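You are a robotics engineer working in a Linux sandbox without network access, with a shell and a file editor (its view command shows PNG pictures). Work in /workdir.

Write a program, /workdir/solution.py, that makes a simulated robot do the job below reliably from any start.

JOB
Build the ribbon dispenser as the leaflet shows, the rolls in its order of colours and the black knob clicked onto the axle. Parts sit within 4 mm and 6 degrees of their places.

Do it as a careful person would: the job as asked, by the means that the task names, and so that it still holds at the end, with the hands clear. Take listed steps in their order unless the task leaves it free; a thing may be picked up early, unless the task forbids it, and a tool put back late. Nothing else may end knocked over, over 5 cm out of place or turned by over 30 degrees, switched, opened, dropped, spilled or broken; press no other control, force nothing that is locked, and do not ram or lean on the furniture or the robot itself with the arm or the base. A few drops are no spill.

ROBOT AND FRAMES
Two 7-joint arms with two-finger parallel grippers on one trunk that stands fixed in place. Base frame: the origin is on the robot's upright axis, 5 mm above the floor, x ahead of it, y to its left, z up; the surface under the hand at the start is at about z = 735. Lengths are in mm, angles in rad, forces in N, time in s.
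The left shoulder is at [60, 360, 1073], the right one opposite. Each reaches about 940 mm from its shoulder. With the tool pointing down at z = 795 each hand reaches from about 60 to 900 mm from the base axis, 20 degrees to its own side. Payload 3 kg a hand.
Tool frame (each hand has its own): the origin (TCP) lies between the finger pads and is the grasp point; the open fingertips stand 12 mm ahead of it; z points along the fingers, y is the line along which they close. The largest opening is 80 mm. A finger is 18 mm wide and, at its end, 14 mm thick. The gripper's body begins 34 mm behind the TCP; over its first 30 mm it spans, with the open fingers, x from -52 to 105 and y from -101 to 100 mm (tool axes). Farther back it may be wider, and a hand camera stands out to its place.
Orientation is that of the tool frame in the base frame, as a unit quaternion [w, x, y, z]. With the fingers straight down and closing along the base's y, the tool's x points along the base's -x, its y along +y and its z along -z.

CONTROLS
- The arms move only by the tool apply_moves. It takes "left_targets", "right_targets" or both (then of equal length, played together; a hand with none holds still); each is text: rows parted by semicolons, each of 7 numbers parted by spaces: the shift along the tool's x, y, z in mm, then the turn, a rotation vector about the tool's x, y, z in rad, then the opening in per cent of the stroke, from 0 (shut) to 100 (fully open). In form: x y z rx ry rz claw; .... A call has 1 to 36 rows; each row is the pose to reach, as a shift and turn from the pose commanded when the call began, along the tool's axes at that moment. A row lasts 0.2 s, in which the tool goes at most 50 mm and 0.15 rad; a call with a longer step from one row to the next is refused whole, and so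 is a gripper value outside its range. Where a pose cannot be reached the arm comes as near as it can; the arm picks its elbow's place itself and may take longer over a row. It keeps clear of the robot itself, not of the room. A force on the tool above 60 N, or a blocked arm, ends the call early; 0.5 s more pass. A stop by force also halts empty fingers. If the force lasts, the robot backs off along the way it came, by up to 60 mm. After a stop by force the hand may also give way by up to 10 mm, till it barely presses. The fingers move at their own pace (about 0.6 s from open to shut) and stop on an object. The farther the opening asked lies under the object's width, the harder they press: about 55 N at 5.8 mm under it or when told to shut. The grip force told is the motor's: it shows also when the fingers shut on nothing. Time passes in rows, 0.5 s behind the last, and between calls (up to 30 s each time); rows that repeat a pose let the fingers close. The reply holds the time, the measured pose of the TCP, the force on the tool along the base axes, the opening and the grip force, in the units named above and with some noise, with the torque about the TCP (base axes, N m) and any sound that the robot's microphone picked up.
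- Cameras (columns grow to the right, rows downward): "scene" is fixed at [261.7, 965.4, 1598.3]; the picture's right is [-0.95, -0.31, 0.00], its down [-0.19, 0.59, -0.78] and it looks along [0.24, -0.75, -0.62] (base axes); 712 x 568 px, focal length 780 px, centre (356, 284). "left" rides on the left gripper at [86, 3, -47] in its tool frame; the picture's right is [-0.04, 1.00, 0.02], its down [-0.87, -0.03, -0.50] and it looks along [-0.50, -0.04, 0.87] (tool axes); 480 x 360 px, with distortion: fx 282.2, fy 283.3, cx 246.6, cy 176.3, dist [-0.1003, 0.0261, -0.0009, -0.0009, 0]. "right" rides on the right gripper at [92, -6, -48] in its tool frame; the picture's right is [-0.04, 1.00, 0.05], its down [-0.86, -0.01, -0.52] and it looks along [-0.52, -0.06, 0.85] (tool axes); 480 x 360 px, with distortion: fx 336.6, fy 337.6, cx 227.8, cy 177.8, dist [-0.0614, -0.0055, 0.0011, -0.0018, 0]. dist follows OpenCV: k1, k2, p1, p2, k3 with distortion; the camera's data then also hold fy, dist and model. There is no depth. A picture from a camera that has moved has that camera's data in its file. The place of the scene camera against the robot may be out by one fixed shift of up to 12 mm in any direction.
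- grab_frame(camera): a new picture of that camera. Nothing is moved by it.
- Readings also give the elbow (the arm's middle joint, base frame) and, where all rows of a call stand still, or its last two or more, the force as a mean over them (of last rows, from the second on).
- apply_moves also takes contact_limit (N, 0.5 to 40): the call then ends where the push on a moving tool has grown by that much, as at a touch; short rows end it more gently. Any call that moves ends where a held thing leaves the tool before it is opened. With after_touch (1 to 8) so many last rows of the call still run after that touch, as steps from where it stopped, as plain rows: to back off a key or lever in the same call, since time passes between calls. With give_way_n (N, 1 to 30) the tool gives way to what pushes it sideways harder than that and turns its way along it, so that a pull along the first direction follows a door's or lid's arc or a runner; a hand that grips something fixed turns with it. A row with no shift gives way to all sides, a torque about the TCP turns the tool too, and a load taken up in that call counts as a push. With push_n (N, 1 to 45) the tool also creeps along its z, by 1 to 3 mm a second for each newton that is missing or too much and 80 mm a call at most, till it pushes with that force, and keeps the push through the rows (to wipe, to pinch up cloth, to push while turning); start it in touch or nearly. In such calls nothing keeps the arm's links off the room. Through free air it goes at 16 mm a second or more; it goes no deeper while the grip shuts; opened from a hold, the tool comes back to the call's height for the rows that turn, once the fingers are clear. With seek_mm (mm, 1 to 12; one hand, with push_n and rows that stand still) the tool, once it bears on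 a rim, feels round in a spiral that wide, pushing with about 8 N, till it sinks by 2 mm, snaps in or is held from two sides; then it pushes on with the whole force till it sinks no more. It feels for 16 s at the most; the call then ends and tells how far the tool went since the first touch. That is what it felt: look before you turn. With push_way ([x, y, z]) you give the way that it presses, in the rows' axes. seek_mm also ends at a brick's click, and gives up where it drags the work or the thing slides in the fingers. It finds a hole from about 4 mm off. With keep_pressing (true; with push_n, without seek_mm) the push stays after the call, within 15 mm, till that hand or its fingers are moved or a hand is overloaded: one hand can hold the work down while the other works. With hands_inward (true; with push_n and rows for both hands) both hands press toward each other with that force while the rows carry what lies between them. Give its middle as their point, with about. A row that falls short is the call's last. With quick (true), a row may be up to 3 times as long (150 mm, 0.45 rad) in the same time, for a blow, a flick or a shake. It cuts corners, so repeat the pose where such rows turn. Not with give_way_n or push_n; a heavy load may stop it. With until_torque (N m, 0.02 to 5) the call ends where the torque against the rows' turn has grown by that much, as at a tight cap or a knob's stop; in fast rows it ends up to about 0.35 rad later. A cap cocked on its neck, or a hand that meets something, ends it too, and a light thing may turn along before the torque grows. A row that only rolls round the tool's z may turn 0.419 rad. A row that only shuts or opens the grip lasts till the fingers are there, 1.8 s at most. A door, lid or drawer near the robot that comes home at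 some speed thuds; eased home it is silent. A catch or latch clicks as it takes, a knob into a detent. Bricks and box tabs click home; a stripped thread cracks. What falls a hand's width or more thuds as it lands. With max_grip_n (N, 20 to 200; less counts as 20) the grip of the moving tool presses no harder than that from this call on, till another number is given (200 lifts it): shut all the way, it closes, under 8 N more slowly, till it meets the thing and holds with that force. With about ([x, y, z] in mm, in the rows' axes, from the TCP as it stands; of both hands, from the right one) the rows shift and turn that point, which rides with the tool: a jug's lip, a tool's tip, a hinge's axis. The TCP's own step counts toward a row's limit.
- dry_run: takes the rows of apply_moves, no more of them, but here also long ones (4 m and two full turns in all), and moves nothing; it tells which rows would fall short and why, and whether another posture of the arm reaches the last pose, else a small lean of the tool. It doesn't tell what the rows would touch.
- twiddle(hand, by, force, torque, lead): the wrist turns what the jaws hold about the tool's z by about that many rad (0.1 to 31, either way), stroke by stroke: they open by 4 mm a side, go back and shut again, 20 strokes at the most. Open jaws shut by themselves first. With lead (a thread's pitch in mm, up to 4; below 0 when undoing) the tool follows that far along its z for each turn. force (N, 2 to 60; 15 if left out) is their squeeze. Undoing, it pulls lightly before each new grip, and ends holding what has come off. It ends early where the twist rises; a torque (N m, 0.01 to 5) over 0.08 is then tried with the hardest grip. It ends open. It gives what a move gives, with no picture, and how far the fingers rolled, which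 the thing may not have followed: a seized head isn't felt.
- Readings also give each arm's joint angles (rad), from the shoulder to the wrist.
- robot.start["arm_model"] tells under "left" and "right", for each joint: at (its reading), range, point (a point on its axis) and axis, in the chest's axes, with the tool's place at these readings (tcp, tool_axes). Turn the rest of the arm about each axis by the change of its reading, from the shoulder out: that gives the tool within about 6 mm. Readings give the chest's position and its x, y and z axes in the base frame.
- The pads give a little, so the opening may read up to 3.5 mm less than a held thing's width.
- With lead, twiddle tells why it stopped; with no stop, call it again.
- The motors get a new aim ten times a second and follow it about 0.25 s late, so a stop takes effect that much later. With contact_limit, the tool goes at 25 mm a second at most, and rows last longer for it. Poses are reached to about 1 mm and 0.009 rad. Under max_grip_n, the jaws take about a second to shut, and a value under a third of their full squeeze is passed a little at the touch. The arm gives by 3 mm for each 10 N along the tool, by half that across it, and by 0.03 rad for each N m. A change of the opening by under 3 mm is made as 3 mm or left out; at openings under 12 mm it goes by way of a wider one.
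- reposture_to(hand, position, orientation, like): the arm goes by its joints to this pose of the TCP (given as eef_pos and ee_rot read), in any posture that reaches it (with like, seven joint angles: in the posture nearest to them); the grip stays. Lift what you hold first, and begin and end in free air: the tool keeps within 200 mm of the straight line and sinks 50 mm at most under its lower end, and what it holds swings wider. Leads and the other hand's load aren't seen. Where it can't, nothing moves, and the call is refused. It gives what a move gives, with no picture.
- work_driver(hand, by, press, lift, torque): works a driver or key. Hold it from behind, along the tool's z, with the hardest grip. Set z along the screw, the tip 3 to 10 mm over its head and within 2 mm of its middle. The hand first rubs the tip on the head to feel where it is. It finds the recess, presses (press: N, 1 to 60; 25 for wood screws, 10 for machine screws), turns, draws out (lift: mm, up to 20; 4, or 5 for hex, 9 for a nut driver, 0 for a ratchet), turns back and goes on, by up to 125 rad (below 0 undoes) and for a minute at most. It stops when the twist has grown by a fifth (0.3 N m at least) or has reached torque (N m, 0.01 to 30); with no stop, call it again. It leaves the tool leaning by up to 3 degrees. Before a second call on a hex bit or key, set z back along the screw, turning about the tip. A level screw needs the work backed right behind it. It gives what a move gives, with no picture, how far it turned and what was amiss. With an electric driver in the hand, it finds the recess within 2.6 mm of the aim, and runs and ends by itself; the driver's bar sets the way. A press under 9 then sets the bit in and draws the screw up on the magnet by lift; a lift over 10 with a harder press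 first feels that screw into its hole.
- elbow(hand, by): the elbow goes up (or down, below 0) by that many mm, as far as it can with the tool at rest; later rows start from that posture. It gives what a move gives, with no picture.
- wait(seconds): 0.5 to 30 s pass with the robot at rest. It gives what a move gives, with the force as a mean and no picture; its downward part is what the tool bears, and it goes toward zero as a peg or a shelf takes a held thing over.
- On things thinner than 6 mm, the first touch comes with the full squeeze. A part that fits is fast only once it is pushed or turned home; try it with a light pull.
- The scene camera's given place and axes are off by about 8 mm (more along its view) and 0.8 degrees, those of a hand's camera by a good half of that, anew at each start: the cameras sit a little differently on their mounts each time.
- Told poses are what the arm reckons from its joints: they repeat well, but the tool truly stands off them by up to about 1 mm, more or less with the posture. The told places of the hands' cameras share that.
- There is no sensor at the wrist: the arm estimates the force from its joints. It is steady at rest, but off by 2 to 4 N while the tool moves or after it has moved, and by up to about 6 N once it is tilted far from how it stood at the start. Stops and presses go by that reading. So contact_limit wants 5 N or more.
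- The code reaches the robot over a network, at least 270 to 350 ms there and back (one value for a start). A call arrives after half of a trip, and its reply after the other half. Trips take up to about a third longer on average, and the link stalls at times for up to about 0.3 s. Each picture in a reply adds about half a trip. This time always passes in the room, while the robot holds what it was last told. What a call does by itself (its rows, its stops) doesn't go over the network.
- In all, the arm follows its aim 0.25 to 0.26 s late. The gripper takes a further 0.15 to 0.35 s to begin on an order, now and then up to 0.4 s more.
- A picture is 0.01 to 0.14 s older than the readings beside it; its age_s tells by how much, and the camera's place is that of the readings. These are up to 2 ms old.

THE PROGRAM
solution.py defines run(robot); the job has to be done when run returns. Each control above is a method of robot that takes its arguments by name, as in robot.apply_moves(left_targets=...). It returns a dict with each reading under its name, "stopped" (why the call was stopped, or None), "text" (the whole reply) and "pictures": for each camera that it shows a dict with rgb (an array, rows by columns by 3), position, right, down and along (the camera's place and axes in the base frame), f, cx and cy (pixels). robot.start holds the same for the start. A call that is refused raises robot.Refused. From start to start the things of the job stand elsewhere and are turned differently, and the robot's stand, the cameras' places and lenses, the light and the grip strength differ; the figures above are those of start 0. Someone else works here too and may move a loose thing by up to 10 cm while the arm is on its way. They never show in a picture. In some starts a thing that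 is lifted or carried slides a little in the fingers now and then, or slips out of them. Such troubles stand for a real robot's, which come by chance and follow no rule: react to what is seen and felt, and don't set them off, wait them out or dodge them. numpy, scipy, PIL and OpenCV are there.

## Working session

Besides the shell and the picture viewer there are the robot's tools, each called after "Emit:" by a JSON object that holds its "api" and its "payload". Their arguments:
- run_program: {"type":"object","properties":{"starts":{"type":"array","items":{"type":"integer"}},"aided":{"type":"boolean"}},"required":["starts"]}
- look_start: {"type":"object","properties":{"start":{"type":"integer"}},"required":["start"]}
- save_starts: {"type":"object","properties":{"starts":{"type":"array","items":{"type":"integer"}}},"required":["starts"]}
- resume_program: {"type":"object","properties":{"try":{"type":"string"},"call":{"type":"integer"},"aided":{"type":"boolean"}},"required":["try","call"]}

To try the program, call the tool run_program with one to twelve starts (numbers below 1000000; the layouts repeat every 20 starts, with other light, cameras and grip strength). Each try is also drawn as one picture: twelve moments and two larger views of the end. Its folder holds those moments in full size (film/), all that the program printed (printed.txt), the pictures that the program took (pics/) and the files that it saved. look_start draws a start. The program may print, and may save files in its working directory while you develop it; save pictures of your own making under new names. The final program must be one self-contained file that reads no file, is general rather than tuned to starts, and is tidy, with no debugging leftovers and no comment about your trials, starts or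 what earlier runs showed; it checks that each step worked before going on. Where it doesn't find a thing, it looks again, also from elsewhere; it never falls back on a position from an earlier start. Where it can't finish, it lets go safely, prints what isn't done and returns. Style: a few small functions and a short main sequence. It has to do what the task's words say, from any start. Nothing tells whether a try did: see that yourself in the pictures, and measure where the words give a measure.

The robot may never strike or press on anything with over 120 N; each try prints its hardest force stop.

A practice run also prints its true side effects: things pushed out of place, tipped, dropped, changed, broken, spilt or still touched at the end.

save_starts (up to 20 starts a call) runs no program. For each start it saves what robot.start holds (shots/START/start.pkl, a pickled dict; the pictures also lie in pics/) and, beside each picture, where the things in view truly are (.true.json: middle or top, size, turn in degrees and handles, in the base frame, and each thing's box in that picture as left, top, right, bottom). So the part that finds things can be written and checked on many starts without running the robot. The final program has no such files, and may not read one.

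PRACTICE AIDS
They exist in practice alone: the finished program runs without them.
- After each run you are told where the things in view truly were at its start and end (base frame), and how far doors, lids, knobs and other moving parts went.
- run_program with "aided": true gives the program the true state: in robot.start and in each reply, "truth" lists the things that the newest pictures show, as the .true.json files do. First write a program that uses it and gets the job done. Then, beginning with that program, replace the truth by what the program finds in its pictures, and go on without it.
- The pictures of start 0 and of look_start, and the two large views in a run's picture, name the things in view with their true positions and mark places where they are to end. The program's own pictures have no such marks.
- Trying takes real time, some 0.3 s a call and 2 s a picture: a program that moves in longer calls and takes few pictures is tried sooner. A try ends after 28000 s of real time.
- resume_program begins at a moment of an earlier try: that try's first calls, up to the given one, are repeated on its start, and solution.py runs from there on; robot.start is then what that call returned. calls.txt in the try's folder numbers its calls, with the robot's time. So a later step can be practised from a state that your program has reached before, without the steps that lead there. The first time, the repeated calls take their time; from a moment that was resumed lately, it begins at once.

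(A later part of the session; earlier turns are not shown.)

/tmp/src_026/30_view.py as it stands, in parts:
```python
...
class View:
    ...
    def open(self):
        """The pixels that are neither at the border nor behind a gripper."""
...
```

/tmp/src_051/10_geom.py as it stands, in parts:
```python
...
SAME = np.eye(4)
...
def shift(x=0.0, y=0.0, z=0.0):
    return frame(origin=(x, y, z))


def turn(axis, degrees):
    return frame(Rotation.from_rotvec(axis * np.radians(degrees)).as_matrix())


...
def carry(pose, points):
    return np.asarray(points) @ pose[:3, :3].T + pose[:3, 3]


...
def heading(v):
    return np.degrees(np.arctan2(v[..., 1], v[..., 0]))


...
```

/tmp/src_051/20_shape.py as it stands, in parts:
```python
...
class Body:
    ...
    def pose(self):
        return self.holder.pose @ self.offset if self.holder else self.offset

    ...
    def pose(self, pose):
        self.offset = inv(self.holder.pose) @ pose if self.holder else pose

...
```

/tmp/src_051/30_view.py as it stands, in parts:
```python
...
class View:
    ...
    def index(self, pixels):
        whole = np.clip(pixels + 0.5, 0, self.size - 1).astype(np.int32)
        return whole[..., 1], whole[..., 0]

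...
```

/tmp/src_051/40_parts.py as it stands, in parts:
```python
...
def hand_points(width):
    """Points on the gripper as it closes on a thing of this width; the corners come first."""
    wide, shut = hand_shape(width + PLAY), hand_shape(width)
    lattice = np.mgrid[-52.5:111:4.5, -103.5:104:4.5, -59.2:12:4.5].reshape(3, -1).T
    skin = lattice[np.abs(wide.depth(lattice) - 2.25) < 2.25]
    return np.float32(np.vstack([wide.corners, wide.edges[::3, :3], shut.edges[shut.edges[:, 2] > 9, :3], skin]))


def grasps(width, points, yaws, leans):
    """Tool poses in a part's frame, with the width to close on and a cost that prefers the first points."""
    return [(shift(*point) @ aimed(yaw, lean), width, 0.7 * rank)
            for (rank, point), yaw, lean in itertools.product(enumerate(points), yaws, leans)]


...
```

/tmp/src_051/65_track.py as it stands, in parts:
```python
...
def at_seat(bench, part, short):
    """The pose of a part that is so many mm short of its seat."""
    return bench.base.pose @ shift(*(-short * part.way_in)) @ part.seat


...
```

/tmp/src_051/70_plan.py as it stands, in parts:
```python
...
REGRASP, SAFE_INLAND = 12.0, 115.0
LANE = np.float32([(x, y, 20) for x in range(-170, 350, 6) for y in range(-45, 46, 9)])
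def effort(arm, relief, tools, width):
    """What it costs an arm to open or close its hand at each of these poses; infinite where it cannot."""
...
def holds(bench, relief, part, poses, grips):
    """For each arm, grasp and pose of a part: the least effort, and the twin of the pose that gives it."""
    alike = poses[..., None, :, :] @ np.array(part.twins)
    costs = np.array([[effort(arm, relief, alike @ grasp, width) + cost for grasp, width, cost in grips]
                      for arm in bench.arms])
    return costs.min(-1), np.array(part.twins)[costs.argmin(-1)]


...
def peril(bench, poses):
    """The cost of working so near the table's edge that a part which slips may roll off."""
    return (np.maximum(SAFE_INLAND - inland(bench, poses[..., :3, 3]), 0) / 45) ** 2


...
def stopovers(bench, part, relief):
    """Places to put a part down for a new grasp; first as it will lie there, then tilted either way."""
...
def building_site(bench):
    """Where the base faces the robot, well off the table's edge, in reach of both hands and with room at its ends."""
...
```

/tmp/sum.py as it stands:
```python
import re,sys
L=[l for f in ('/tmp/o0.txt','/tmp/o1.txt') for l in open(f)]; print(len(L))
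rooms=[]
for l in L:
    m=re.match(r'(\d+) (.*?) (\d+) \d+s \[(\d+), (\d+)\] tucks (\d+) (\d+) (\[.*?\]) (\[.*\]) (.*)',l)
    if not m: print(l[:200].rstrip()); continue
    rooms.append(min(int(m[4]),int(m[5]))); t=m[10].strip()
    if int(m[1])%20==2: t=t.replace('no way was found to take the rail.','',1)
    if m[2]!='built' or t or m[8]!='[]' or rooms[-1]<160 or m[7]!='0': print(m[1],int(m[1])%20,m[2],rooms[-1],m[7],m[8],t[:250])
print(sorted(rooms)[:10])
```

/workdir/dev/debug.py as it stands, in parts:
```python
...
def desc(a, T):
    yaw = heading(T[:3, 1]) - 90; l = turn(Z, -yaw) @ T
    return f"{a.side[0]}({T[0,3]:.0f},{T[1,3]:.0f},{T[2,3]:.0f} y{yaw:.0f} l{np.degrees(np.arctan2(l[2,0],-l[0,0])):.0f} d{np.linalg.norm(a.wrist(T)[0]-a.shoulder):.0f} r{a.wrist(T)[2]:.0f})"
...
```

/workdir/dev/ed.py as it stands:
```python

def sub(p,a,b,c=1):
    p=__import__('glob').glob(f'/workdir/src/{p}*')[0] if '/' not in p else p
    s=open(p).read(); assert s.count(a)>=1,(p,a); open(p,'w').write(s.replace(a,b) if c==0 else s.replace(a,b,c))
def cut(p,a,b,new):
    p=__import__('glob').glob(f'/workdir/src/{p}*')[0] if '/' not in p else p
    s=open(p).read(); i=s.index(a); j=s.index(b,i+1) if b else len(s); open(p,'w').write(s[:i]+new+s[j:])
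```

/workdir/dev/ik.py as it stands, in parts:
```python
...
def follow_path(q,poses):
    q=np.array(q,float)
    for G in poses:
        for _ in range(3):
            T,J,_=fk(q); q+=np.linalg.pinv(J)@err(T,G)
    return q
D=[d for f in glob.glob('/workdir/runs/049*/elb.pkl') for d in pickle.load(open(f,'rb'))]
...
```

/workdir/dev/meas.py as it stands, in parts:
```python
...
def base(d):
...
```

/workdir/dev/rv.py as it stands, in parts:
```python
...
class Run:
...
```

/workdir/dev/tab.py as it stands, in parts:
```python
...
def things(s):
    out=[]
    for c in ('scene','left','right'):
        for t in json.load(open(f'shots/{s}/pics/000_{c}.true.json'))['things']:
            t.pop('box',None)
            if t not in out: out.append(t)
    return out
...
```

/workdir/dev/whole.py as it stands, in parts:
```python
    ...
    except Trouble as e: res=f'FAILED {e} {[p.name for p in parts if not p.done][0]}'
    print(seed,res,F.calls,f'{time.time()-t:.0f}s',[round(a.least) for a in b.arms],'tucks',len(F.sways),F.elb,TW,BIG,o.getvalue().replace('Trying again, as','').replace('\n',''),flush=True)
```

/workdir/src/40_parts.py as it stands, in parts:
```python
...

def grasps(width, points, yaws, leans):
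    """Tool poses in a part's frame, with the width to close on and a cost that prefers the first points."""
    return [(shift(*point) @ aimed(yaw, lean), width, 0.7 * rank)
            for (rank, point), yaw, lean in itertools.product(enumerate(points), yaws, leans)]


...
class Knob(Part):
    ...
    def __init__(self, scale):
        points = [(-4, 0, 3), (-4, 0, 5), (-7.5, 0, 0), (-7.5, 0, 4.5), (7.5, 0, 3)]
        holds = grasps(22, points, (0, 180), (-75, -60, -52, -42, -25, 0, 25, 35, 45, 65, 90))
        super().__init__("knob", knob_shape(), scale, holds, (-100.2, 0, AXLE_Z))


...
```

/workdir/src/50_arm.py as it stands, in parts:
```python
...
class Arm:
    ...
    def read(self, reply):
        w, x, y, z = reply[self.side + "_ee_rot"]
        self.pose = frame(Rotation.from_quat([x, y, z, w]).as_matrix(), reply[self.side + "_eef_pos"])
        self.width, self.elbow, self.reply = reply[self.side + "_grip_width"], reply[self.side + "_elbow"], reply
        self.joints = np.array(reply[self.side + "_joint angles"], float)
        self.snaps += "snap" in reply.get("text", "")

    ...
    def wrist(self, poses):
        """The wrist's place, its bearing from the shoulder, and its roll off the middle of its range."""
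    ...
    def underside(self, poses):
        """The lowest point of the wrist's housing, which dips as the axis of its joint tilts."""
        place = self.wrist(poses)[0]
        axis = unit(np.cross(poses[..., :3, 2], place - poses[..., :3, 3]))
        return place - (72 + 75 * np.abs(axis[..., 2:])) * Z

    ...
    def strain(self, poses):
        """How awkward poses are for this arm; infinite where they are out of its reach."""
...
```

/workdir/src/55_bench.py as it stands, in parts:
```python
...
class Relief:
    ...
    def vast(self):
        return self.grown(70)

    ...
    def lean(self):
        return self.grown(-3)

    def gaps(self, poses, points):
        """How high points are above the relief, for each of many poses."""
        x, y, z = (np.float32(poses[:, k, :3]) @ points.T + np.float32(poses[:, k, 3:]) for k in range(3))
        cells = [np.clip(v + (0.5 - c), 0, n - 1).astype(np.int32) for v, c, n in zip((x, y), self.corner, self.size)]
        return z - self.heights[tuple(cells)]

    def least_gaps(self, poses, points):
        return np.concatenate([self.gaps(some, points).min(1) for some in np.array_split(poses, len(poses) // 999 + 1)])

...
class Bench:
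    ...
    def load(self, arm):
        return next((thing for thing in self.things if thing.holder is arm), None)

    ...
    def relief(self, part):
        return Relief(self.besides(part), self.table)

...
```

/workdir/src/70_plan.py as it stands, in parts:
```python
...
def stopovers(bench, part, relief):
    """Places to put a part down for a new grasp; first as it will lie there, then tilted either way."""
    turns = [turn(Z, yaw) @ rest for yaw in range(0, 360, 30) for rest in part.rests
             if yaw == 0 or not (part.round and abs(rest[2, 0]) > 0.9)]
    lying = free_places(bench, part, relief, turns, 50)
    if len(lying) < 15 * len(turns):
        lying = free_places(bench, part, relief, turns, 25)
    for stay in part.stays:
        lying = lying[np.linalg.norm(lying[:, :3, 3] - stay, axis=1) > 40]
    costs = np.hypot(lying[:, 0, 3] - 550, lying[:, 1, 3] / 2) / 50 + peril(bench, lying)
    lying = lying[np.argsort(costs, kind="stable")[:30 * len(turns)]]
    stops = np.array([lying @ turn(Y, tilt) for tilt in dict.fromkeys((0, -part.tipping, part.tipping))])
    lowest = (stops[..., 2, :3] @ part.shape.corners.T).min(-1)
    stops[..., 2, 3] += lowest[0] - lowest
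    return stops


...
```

```bash
cd /workdir && cat > dev/top.py <<'E'
def top(b,extra=(),sc=.6):
    im=np.full((int(900*sc),int(1500*sc),3),255,np.uint8); px=lambda p:np.int32(np.c_[750-p[...,1].ravel(),1200-p[...,0].ravel()]*sc)
    for t in b.things:
        cv2.polylines(im,[cv2.convexHull(px(t.corners))],True,(0,0,0) if not isinstance(t,Base) else (0,0,255),1)
    for T in extra: cv2.polylines(im,[cv2.convexHull(px(carry(T,b.base.shape.corners)))],True,(0,160,0),2); cv2.polylines(im,[cv2.convexHull(px(carry(T,LANE)))],True,(0,160,0),1)
    for a in b.arms: cv2.polylines(im,[px(carry(a.wall,[[-400,0,0],[500,0,0]]))],False,(255,0,0),1); cv2.circle(im,tuple(map(int,px(a.shoulder)[0])),int(790*sc),(200,200,200))
    return im
E
cat > /tmp/t1.py <<'E'
exec(open('/workdir/dev/rv.py').read()); exec(open('/workdir/dev/top.py').read())
E=pickle.load(open('/tmp/edges.pkl','rb')); ims=[]
for seed in (19,59,79,99):
    rng=np.random.default_rng(seed); b=Run(E[seed%20][0]).b
    J=shift(*rng.uniform(-1,1,3)*[15,15,10])@shift(650)@turn(Z,rng.uniform(-3,3))@shift(-650) if seed>=20 else SAME; b.table+=J[2,3]
    for x in b.things:
        if not x.holder: x.pose=J@x.pose
    for a in b.arms: a.wall=J@a.wall
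    s=building_site(b); ims.append(top(b,[s],.45)); print(seed,s[:2,3],heading(s[:3,0]))
cv2.imwrite('/tmp/s.png',np.vstack([np.hstack(ims[:2]),np.hstack(ims[2:])]))
E
python3 /tmp/t1.py
```

```text
19 [690.  60.] -85.0
59 [700.  60.] -85.0
79 [710.  70.] -89.99999999999999
99 [720.  70.] -105.00000000000001
```

View /tmp/s.png

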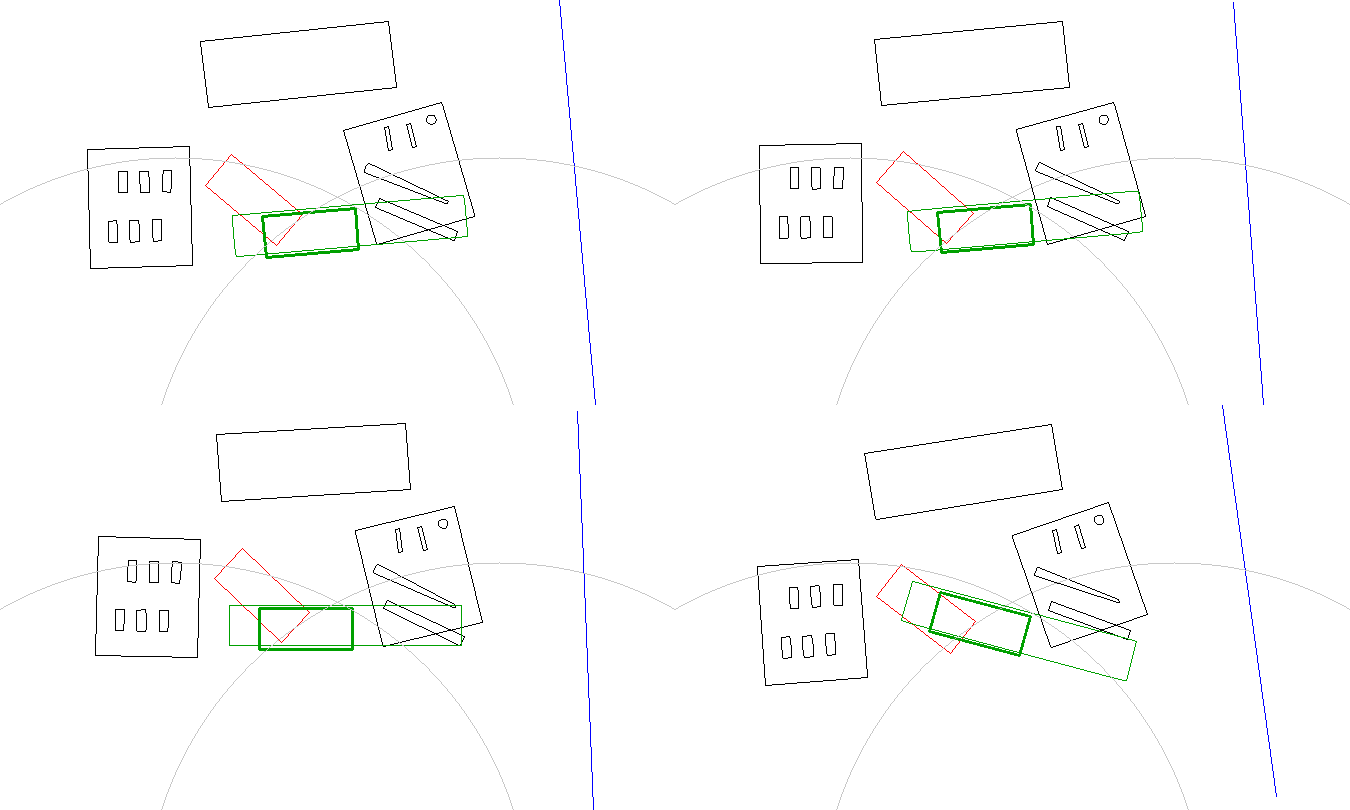

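```bash
cd /workdir && python3 - <<'E'
s=open('dev/whole.py').read()
s=s.replace("    print(seed,res,","    if res!='built': b.parts=parts; pickle.dump([(t.offset,t.holder and (b.things.index(t.holder) if t.holder in b.things else t.holder.side)) for t in b.things]+[b.table,[a.wall for a in b.arms]],open(f'/tmp/fail_{seed}.pkl','wb'))\n    print(seed,res,")
open('dev/whole.py','w').write(s)
E
(python3 dev/whole.py 59 | grep -v "rows\|repost\|check\|grip\| at \|^in\|sight\|pick" | tail -32 | cut -c1-140 | head -14 > /tmp/o0.txt & python3 dev/whole.py 79 99 > /tmp/o1.txt; wait); cat /tmp/o0.txt
cat > /tmp/t2.py <<'E'
exec(open('/workdir/dev/rv.py').read()); exec(open('/workdir/dev/top.py').read())
E=pickle.load(open('/tmp/edges.pkl','rb')); ims=[]
for seed in (59,79,99):
    r=Run(E[seed%20][0]); b=r.b; *S,b.table,W=pickle.load(open(f'/tmp/fail_{seed}.pkl','rb'))
    for t,(o,h) in zip(b.things,S): t.offset=o; t.holder=None if h is None else b.things[h] if isinstance(h,int) else getattr(b,h)
    for a,w in zip(b.arms,W): a.wall=w
    p=r.parts[-3 if seed!=99 else -2]; path=[at_seat(b,p,o) for o in np.linspace(p.lead,15 if seed!=99 else 2,2+int(p.lead/20))]
    c,tw=holds(b,b.relief(p),p,np.array([p.pose,*path]),p.grasps); print(seed,p.pose[:3,3].round(),c.min(1).round(1),c[...,1:].max(2).min(1))
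    for i,(g,w,_) in enumerate(p.grasps[:12]):
        T=(path[-1] if seed!=99 else p.pose)@g; print('   ',desc(b.right,T),b.right.strain(T).round(1),c[1,i].round(1))
E
python3 /tmp/t2.py
```

```text
plan base w56 l(766,189,762 y-131 l0 d647 r-73)>l(700,60,762 y-85 l-0 d627 r-15)
   tuck right [163.33 143.85 185.39 122.73 215.  ] [ 0.17  0.9   0.18  1.25 -0.21  0.75  0.14] [ 829.61 -127.3   891.84]
plan left cheek w9 r(893,-106,798 y9 l-30 d706 r-59)>r(693,140,802 y5 l-30 d655 r-98)
   tuck right [169.76 187.66 137.79 203.34 215.  ] [ 1.09  1.04 -0.52  1.37  0.18  0.42  0.65] [694.04 139.45 840.59]
   tuck right [173.51 150.69 197.54 124.07 215.  ] [ 0.16  0.89  0.05  1.26  0.06  0.75 -0.38] [ 843.56 -194.66  891.84]
plan right cheek w9 r(900,-158,798 y16 l-30 d698 r-41)>r(707,-20,802 y5 l-30 d573 r-84)
   tuck right [166.34 186.55 128.45 203.59 215.  ] [ 0.8   0.81 -0.43  1.41  0.36  1.   -0.76] [706.46 -26.12 886.33]
plan yellow roll w47 l(696,416,774 y-89 l-17 d566 r-62)>l(705,5,776 y-85 l-17 d627 r-23)
plan green roll w47 l(804,485,773 y-90 l17 d666 r-43)>l(703,23,776 y-265 l17 d618 r155)
plan red roll w47 l(695,461,774 y-87 l0 d562 r-51)>l(701,48,776 y-85 l-0 d631 r-14)
plan purple roll w47 l(804,387,774 y-93 l10 d662 r-43)>l(699,72,776 y-85 l10 d637 r-10)
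plan orange roll w47 l(695,508,774 y-89 l0 d571 r-57)>l(697,97,776 y-85 l-0 d608 r-18)
plan blue roll w47 l(804,436,773 y-88 l17 d666 r-37)>l(695,121,776 y-85 l17 d625 r-10)
plan rail w21 r(713,-167,758 y66 l18 d648 r-3)>r(713,-167,798 y66 l18 d643 r-3)
59 [ 820. -400.  749.] [[inf inf 8.  5.4 3.8 2.  2.5 2.5 3.5 2.  1.5 4.3]
 [4.2 0.  0.  0.  0.  0.  0.  0.  0.  0.1 0.5 1.5]] [ inf 1.51]
    r(709,-47,773 y-85 l-12 d656 r-163) inf [inf 2.6 2.7 2.8 2.8 3.9 inf inf inf inf inf inf]
    r(709,-47,773 y-85 l-0 d639 r-156) 2.8 [inf 2.1 2.1 2.2 2.3 2.4 3.4 inf inf 3.7 2.7 5.8]
    r(709,-47,773 y-85 l15 d625 r-144) 2.2 [inf 1.7 1.8 1.8 1.9 2.  2.1 2.1 2.2 2.3 2.3 3.4]
    r(709,-47,773 y-85 l25 d619 r-137) 1.8 [inf 1.7 1.7 1.8 1.9 1.9 2.  2.1 2.1 2.2 2.3 3.3]
    r(709,-47,773 y-85 l40 d616 r-126) 1.3 [inf 2.5 2.1 2.2 2.2 2.3 2.3 2.4 2.5 2.5 2.6 3.6]
    r(709,-47,773 y-265 l-25 d619 r43) 0.0 [inf 0.5 0.5 0.5 0.5 0.5 0.5 0.5 0.5 0.5 0.5 1.5]
    r(709,-47,773 y-265 l-12 d627 r33) 0.0 [inf 0.1 0.1 0.1 0.1 0.1 0.1 0.1 0.1 0.1 inf inf]
    r(709,-47,773 y-265 l-0 d639 r24) 0.0 [inf  0.  0.  0.  0.  0.  0.  0.  0.  3. inf inf]
    r(709,-47,773 y-265 l15 d660 r15) 0.0 [inf 0.2 0.2 0.2 0.2 0.2 0.2 0.2 1.2 inf inf inf]
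    r(709,-47,773 y-265 l25 d677 r11) 0.9 [inf 0.5 0.5 0.5 0.5 0.5 0.5 0.5 inf inf inf inf]
    r(709,-47,774 y-85 l-12 d655 r-163) inf [inf 3.3 3.4 3.5 3.5 4.6 inf inf inf inf inf inf]
    r(709,-47,774 y-85 l-0 d639 r-156) 2.8 [inf 2.8 2.8 2.9 3.  3.1 4.1 inf inf 4.4 3.4 6.5]
79 [ 794. -173.  771.] [[inf 3.8 4.6 2.6 3.4 1.6 2.1 2.1 3.1 1.7 1.2 3.7]
 [2.1 0.  0.  0.  0.  0.  0.  0.  0.  0.1 0.5 1.5]] [ inf 1.51]
    r(710,-38,789 y-90 l-12 d662 r-168) inf [inf 2.9 3.  3.  3.1 inf inf inf inf inf inf inf]
    r(710,-38,789 y-90 l-0 d642 r-161) inf [inf 2.4 2.4 2.5 2.6 2.7 3.7 inf inf 3.9 inf inf]
    r(710,-38,789 y-90 l15 d623 r-150) 2.5 [inf 2.  2.1 2.1 2.2 2.3 2.3 2.4 2.5 2.6 2.6 3.7]
    r(710,-38,789 y-90 l25 d614 r-142) 2.1 [inf 1.9 2.  2.1 2.1 2.2 2.3 2.4 2.4 2.5 2.6 3.6]
    r(710,-38,789 y-90 l40 d607 r-131) 1.5 [inf 2.3 2.3 2.4 2.4 2.5 2.6 2.6 2.7 2.7 2.8 3.8]
    r(710,-38,789 y90 l-25 d614 r38) 0.0 [inf 0.5 0.5 0.5 0.5 0.5 0.5 0.5 0.5 0.5 0.5 1.5]
    r(710,-38,789 y90 l-12 d626 r27) 0.0 [inf 0.1 0.1 0.1 0.1 0.1 0.1 0.1 0.1 0.1 inf inf]
    r(710,-38,789 y90 l-0 d642 r19) 0.0 [inf  0.  0.  0.  0.  0.  0.  0.  0.  3. inf inf]
    r(710,-38,789 y90 l15 d668 r10) 0.4 [inf 0.2 0.2 0.2 0.2 0.2 0.2 0.2 1.2 inf inf inf]
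    r(710,-38,789 y90 l25 d687 r6) 1.4 [inf 0.5 0.5 0.5 0.5 0.5 0.5 0.5 inf inf inf inf]
    r(710,-38,791 y-90 l-12 d662 r-168) inf [inf 3.6 3.7 3.7 3.8 inf inf inf inf inf inf inf]
    r(710,-38,791 y-90 l-0 d642 r-161) inf [inf 3.1 3.1 3.2 3.3 3.4 4.4 inf inf 4.6 inf inf]
99 [ 944. -193.  760.] [[inf 0.5 1.5 2.9]
 [inf inf inf inf]] [2.91  inf]
    r(943,-195,764 y-121 l15 d786 r-168) inf [inf inf inf inf]
    r(943,-195,764 y-121 l30 d765 r-155) inf [inf inf inf inf]
    r(943,-195,764 y-121 l38 d757 r-147) inf [inf inf inf inf]
    r(943,-195,764 y-121 l48 d751 r-138) inf [inf inf inf inf]
    r(943,-195,764 y-121 l65 d746 r-123) inf [inf inf inf inf]
    r(943,-195,764 y-121 l90 d758 r-107) inf [inf inf inf inf]
    r(943,-195,764 y-121 l115 d794 r-98) inf [inf inf inf inf]
    r(943,-195,764 y-121 l125 d815 r-96) inf [inf inf inf inf]
    r(943,-195,764 y-121 l135 d839 r-94) inf [inf inf inf inf]
    r(943,-195,764 y-121 l155 d892 r-92) inf [inf inf inf inf]
    r(943,-195,764 y-121 l180 d960 r-93) inf [inf inf inf inf]
    r(943,-195,764 y59 l-165 d920 r88) inf [inf inf inf inf]
```

```bash
cd /workdir && grep -n -A6 "def knob_shape\|def axle_shape" src/25_kit.py | head -24; cat > /tmp/t3.py <<'E'
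exec(open('/workdir/dev/rv.py').read()); exec(open('/workdir/dev/top.py').read())
E=pickle.load(open('/tmp/edges.pkl','rb')); ims=[]
def failed(seed):
    r=Run(E[seed%20][0]); b=r.b; *S,b.table,W=pickle.load(open(f'/tmp/fail_{seed}.pkl','rb'))
    for t,(o,h) in zip(b.things,S): t.offset=o; t.holder=None if h is None else b.things[h] if isinstance(h,int) else getattr(b,h)
    for a,w in zip(b.arms,W): a.wall=w
    return b,r.parts
if __name__=='__main__':
  for seed in (59,79):
    b,parts=failed(seed); p=parts[-3]; rel=b.relief(p); st=stopovers(b,p,rel); print(seed,st.shape)
    there,_=holds(b,rel,p,st,p.grasps); path=[at_seat(b,p,o) for o in np.linspace(p.lead,15,12)]
    c,tw=holds(b,rel,p,np.array([p.pose,*path]),p.grasps); fin=c[...,1:].max(2)
    for i,T in enumerate(st[0][:14]): print('  ',T[:3,3].round(),heading(T[:3,0]).round(),(there[:,:,0,i]+c[...,0]).min().round(1),(there[1,:,0,i]+fin[1]).min().round(1))
    ims.append(top(b,[],.45))
  cv2.imwrite('/tmp/s.png',np.hstack(ims))
E
python3 /tmp/t3.py
```

```text
73:def axle_shape():
74-    solids = [cylinder(X, -105, 90, 4, ((4, 2.2), (0, 0)), STEEL), cylinder(X, 90, 105, 11, ((0, 0), (1.5, 1.5)))]
75-    return Shape(solids, (), spots(np.linspace(-98, 82, 9), [0], [0], 0 * Z, STEEL)
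76-                 + spots((95, 100), (-5, 5), [0], 0 * Z, WOOD))
77-
78-
79:def knob_shape():
80-    solids = [cylinder(X, -8.5, 8.5, 10.8, ((2.7, 2.7), (0, 0)), BLACK)]
81-    return Shape(solids, rim(8.5 * X, 4.6, X, (END, END)), spots((-3, 3), (-4, 4), (-4, 4), 0 * Z, BLACK))
82-
83-
84-def rail_shape():
85-    holes = [row for e in BOTH for row in bore(e * SLOT_X * X, Z, 5.9, 3.8)]
59 (1, 321, 4, 4)
   [720. 200. 749.] 150.0 inf inf
   [720. 200. 749.] -60.0 inf inf
   [720. 200. 749.] -30.0 inf inf
   [745. 175. 749.] 120.0 inf inf
   [745. 175. 749.] 150.0 inf inf
   [745. 175. 749.] -60.0 inf inf
   [745. 175. 749.] -30.0 inf inf
   [720. 225. 749.] 30.0 inf inf
   [720. 225. 749.] 120.0 inf inf
   [720. 225. 749.] 150.0 inf inf
   [720. 225. 749.] -60.0 inf inf
   [720. 225. 749.] -30.0 inf inf
   [745. 200. 749.] 0.0 inf inf
   [745. 200. 749.] 120.0 inf inf
79 (1, 221, 4, 4)
   [770.  50. 765.] 90.0 inf inf
   [770.  50. 765.] -90.0 inf inf
   [770.  75. 765.] 90.0 inf inf
   [770.  75. 765.] -90.0 inf inf
   [745. 200. 765.] 0.0 inf inf
   [745. 200. 765.] 120.0 inf inf
   [745. 200. 765.] 150.0 inf inf
   [745. 200. 765.] 180.0 inf inf
   [745. 200. 765.] -30.0 inf inf
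   [770. 100. 765.] 90.0 inf inf
   [770. 100. 765.] -90.0 inf inf
   [770. 125. 765.] 90.0 inf inf
   [770. 125. 765.] -90.0 inf inf
   [745. 225. 765.] 0.0 inf inf
```

View /tmp/s.png

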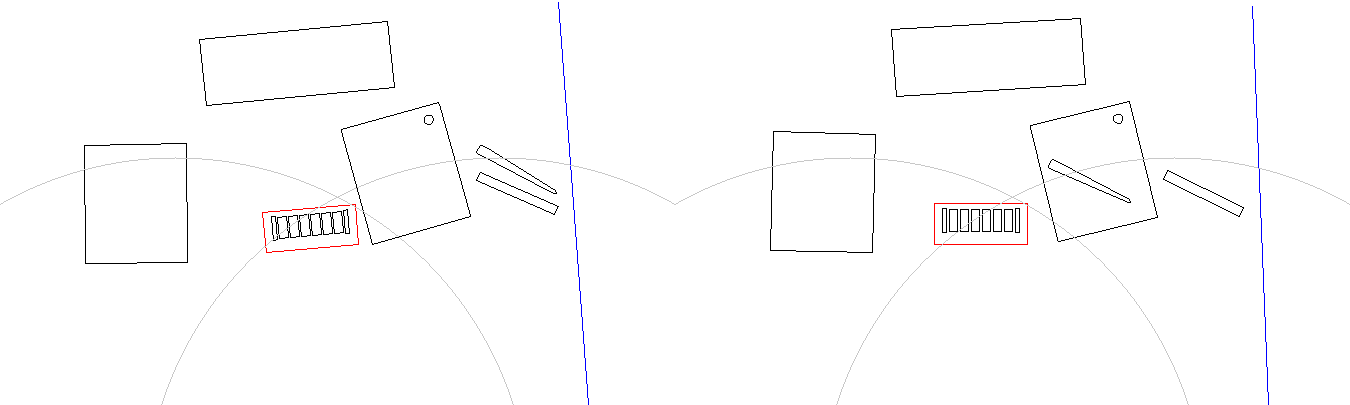

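```bash
cd /workdir && cat > /tmp/ed9.py <<'E'
exec(open('/workdir/dev/ed.py').read())
sub('70','''    for stay in part.stays:
        lying = lying[np.linalg.norm(lying[:, :3, 3] - stay, axis=1) > 40]
''','')
sub('70','''        for _ in range(3):
            via = there + REGRASP + peril(bench, stops) + (there[:, :, 0] + onward[..., None]).min((0, 1))
''','''        visits = 1 + sum(np.linalg.norm(stops[..., :3, 3] - stay, axis=-1) < 40 for stay in part.stays)
        for _ in range(3):
            via = there + REGRASP * visits + peril(bench, stops) + (there[:, :, 0] + onward[..., None]).min((0, 1))
''')
sub('40','''def grasps(width, points, yaws, leans):''','''def grasps(width, points, yaws, leans, cost=0):''')
sub('40','''width, 0.7 * rank)''','''width, cost + 0.7 * rank)''')
sub('40','''        holds = grasps(22, points, (0, 180), (-75, -60, -52, -42, -25, 0, 25, 35, 45, 65, 90))
''','''        holds = (grasps(22, points, (0, 180), (-75, -60, -52, -42, -25, 0, 25, 35, 45, 65, 90))
                 + grasps(17, [(0, 0, 4), (0, 0, 8)], (-90, 90), [0], cost=25))
''')
E
python3 /tmp/ed9.py; (python3 dev/whole.py $(seq 19 20 219) >/tmp/o0.txt 2>&1 & python3 dev/whole.py $(seq 239 20 439) >/tmp/o1.txt 2>&1; wait); python3 /tmp/sum.py | cut -c1-120
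```

```text
22
79 19 FAILED no way was found to take the axle axle 175 0 [] no way was found to take the axle. no way was found to take
99 19 FAILED no way was found to take the knob knob 179 0 [] no way was found to take the knob. no way was found to take
179 19 FAILED no way was found to take the axle axle 156 0 [] no way was found to take the axle. no way was found to tak
219 19 FAILED no way was found to take the knob knob 195 0 [] no way was found to take the knob. no way was found to tak
259 19 FAILED no way was found to take the knob knob 178 0 [] no way was found to take the knob. no way was found to tak
299 19 FAILED no way was found to take the knob knob 182 0 [] no way was found to take the knob. no way was found to tak
359 19 FAILED no way was found to take the knob knob 175 0 [] no way was found to take the knob. no way was found to tak
439 19 FAILED no way was found to take the knob knob 177 0 [] no way was found to take the knob. no way was found to tak
[156, 161, 162, 163, 164, 166, 169, 175, 175, 175]
```

```bash
cd /workdir && cat > /tmp/t4.py <<'E'
__name__='x'; exec(open('/tmp/t3.py').read())
for seed in (99,219):
    b,parts=failed(seed); p=parts[-2]; rel=b.relief(p); a=b.right; print(p.pose.round(2)[:3],b.table)
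    for g,w,c in p.grasps:
        T=p.pose@np.array(p.twins)@g; d=np.linalg.norm(a.wrist(T)[0]-a.shoulder,axis=1); i=d.argmin(); lean=np.degrees(np.arccos(-T[i,2,2]))
        if lean<56 and d[i]<740 and abs(a.wrist(T[i])[2])<110: print(' ',g[:3,3].round(1),w,'lean',lean.round(),d[i].round(),a.strain(T[i]).round(1),'under',rel.vast.gaps(SAME[None],a.underside(T[i:i+1]))[0].round(),'gap',rel.least_gaps(T[i:i+1],hand_points(w)).round(1),effort(a,rel,T,w).min().round(1))
    st=stopovers(b,p,rel); print(st.shape, np.unique(st[0,:,:2,3],axis=0).tolist())
E
python3 /tmp/t4.py
```

```text
[[  -0.      0.85   -0.52  944.29]
 [   0.     -0.52   -0.85 -192.54]
 [  -1.     -0.      0.    760.05]] 746.3665372795099
  [-3.8  0.   2.8] 21 lean 55.0 726.0 inf under [-44.] gap [-51.5] inf
  [-3.8  0.   2.8] 21 lean 45.0 724.0 inf under [-1.] gap [-46.4] inf
  [-3.8  0.   4.7] 21 lean 55.0 724.0 inf under [-44.] gap [-51.5] inf
  [-3.8  0.   4.7] 21 lean 45.0 723.0 inf under [-1.] gap [-46.4] inf
  [-7.1  0.   0. ] 21 lean 55.0 728.0 inf under [-41.] gap [-48.2] inf
  [-7.1  0.   0. ] 21 lean 45.0 726.0 inf under [3.] gap [-39.8] inf
  [-7.1  0.   4.2] 21 lean 55.0 724.0 inf under [-41.] gap [-48.2] inf
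  [-7.1  0.   4.2] 21 lean 45.0 722.0 inf under [3.] gap [-43.1] inf
  [7.1 0.  2.8] 21 lean 55.0 729.0 inf under [-55.] gap [-62.3] inf
  [7.1 0.  2.8] 21 lean 45.0 728.0 inf under [-11.] gap [-57.2] inf
(3, 420, 4, 4) [[670.0, 200.0], [670.0, 250.0], [670.0, 300.0], [720.0, 200.0], [720.0, 250.0], [720.0, 300.0], [720.0, 350.0], [720.0, 400.0], [720.0, 450.0], [770.0, -400.0], [770.0, -350.0], [770.0, -200.0], [770.0, -150.0], [770.0, 0.0], [770.0, 200.0], [770.0, 250.0], [770.0, 300.0], [770.0, 350.0], [820.0, -400.0], [820.0, -350.0], [820.0, -300.0], [820.0, -250.0], [820.0, -150.0], [820.0, -100.0], [820.0, -50.0], [820.0, 0.0], [820.0, 50.0], [820.0, 100.0], [820.0, 150.0], [820.0, 200.0], [820.0, 250.0], [820.0, 300.0], [820.0, 350.0]]
[[  -0.      0.85   -0.52  950.06]
 [   0.     -0.52   -0.85 -200.22]
 [  -1.     -0.      0.    766.05]] 752.3756473666687
  [-3.8  0.   2.8] 21 lean 55.0 728.0 inf under [-38.] gap [-56.9] inf
  [-3.8  0.   2.8] 21 lean 45.0 727.0 inf under [8.] gap [-46.4] inf
  [-3.8  0.   4.7] 21 lean 55.0 726.0 inf under [-38.] gap [-59.5] inf
  [-3.8  0.   4.7] 21 lean 45.0 725.0 inf under [8.] gap [-46.4] inf
  [-7.1  0.   0. ] 21 lean 55.0 730.0 inf under [-34.] gap [-51.4] inf
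  [-7.1  0.   0. ] 21 lean 45.0 728.0 inf under [10.] gap [-39.8] inf
  [-7.1  0.   4.2] 21 lean 55.0 726.0 inf under [-35.] gap [-56.2] inf
  [-7.1  0.   4.2] 21 lean 45.0 724.0 inf under [11.] gap [-43.1] inf
  [7.1 0.  2.8] 21 lean 55.0 731.0 inf under [-44.] gap [-62.3] inf
  [7.1 0.  2.8] 21 lean 45.0 730.0 inf under [-3.] gap [-57.2] inf
(3, 370, 4, 4) [[620.0, 400.0], [620.0, 450.0], [670.0, 250.0], [670.0, 300.0], [720.0, -100.0], [720.0, -50.0], [720.0, 250.0], [720.0, 300.0], [720.0, 350.0], [720.0, 450.0], [770.0, -200.0], [770.0, -150.0], [770.0, 0.0], [770.0, 50.0], [770.0, 100.0], [770.0, 150.0], [770.0, 200.0], [770.0, 250.0], [770.0, 300.0], [820.0, -450.0], [820.0, -400.0], [820.0, -250.0], [820.0, -150.0], [820.0, 0.0], [820.0, 50.0], [820.0, 100.0], [820.0, 150.0], [820.0, 200.0], [820.0, 250.0], [820.0, 300.0]]/tmp/t4.py:5: RuntimeWarning: invalid value encountered in arccos
  T=p.pose@np.array(p.twins)@g; d=np.linalg.norm(a.wrist(T)[0]-a.shoulder,axis=1); i=d.argmin(); lean=np.degrees(np.arccos(-T[i,2,2]))
```

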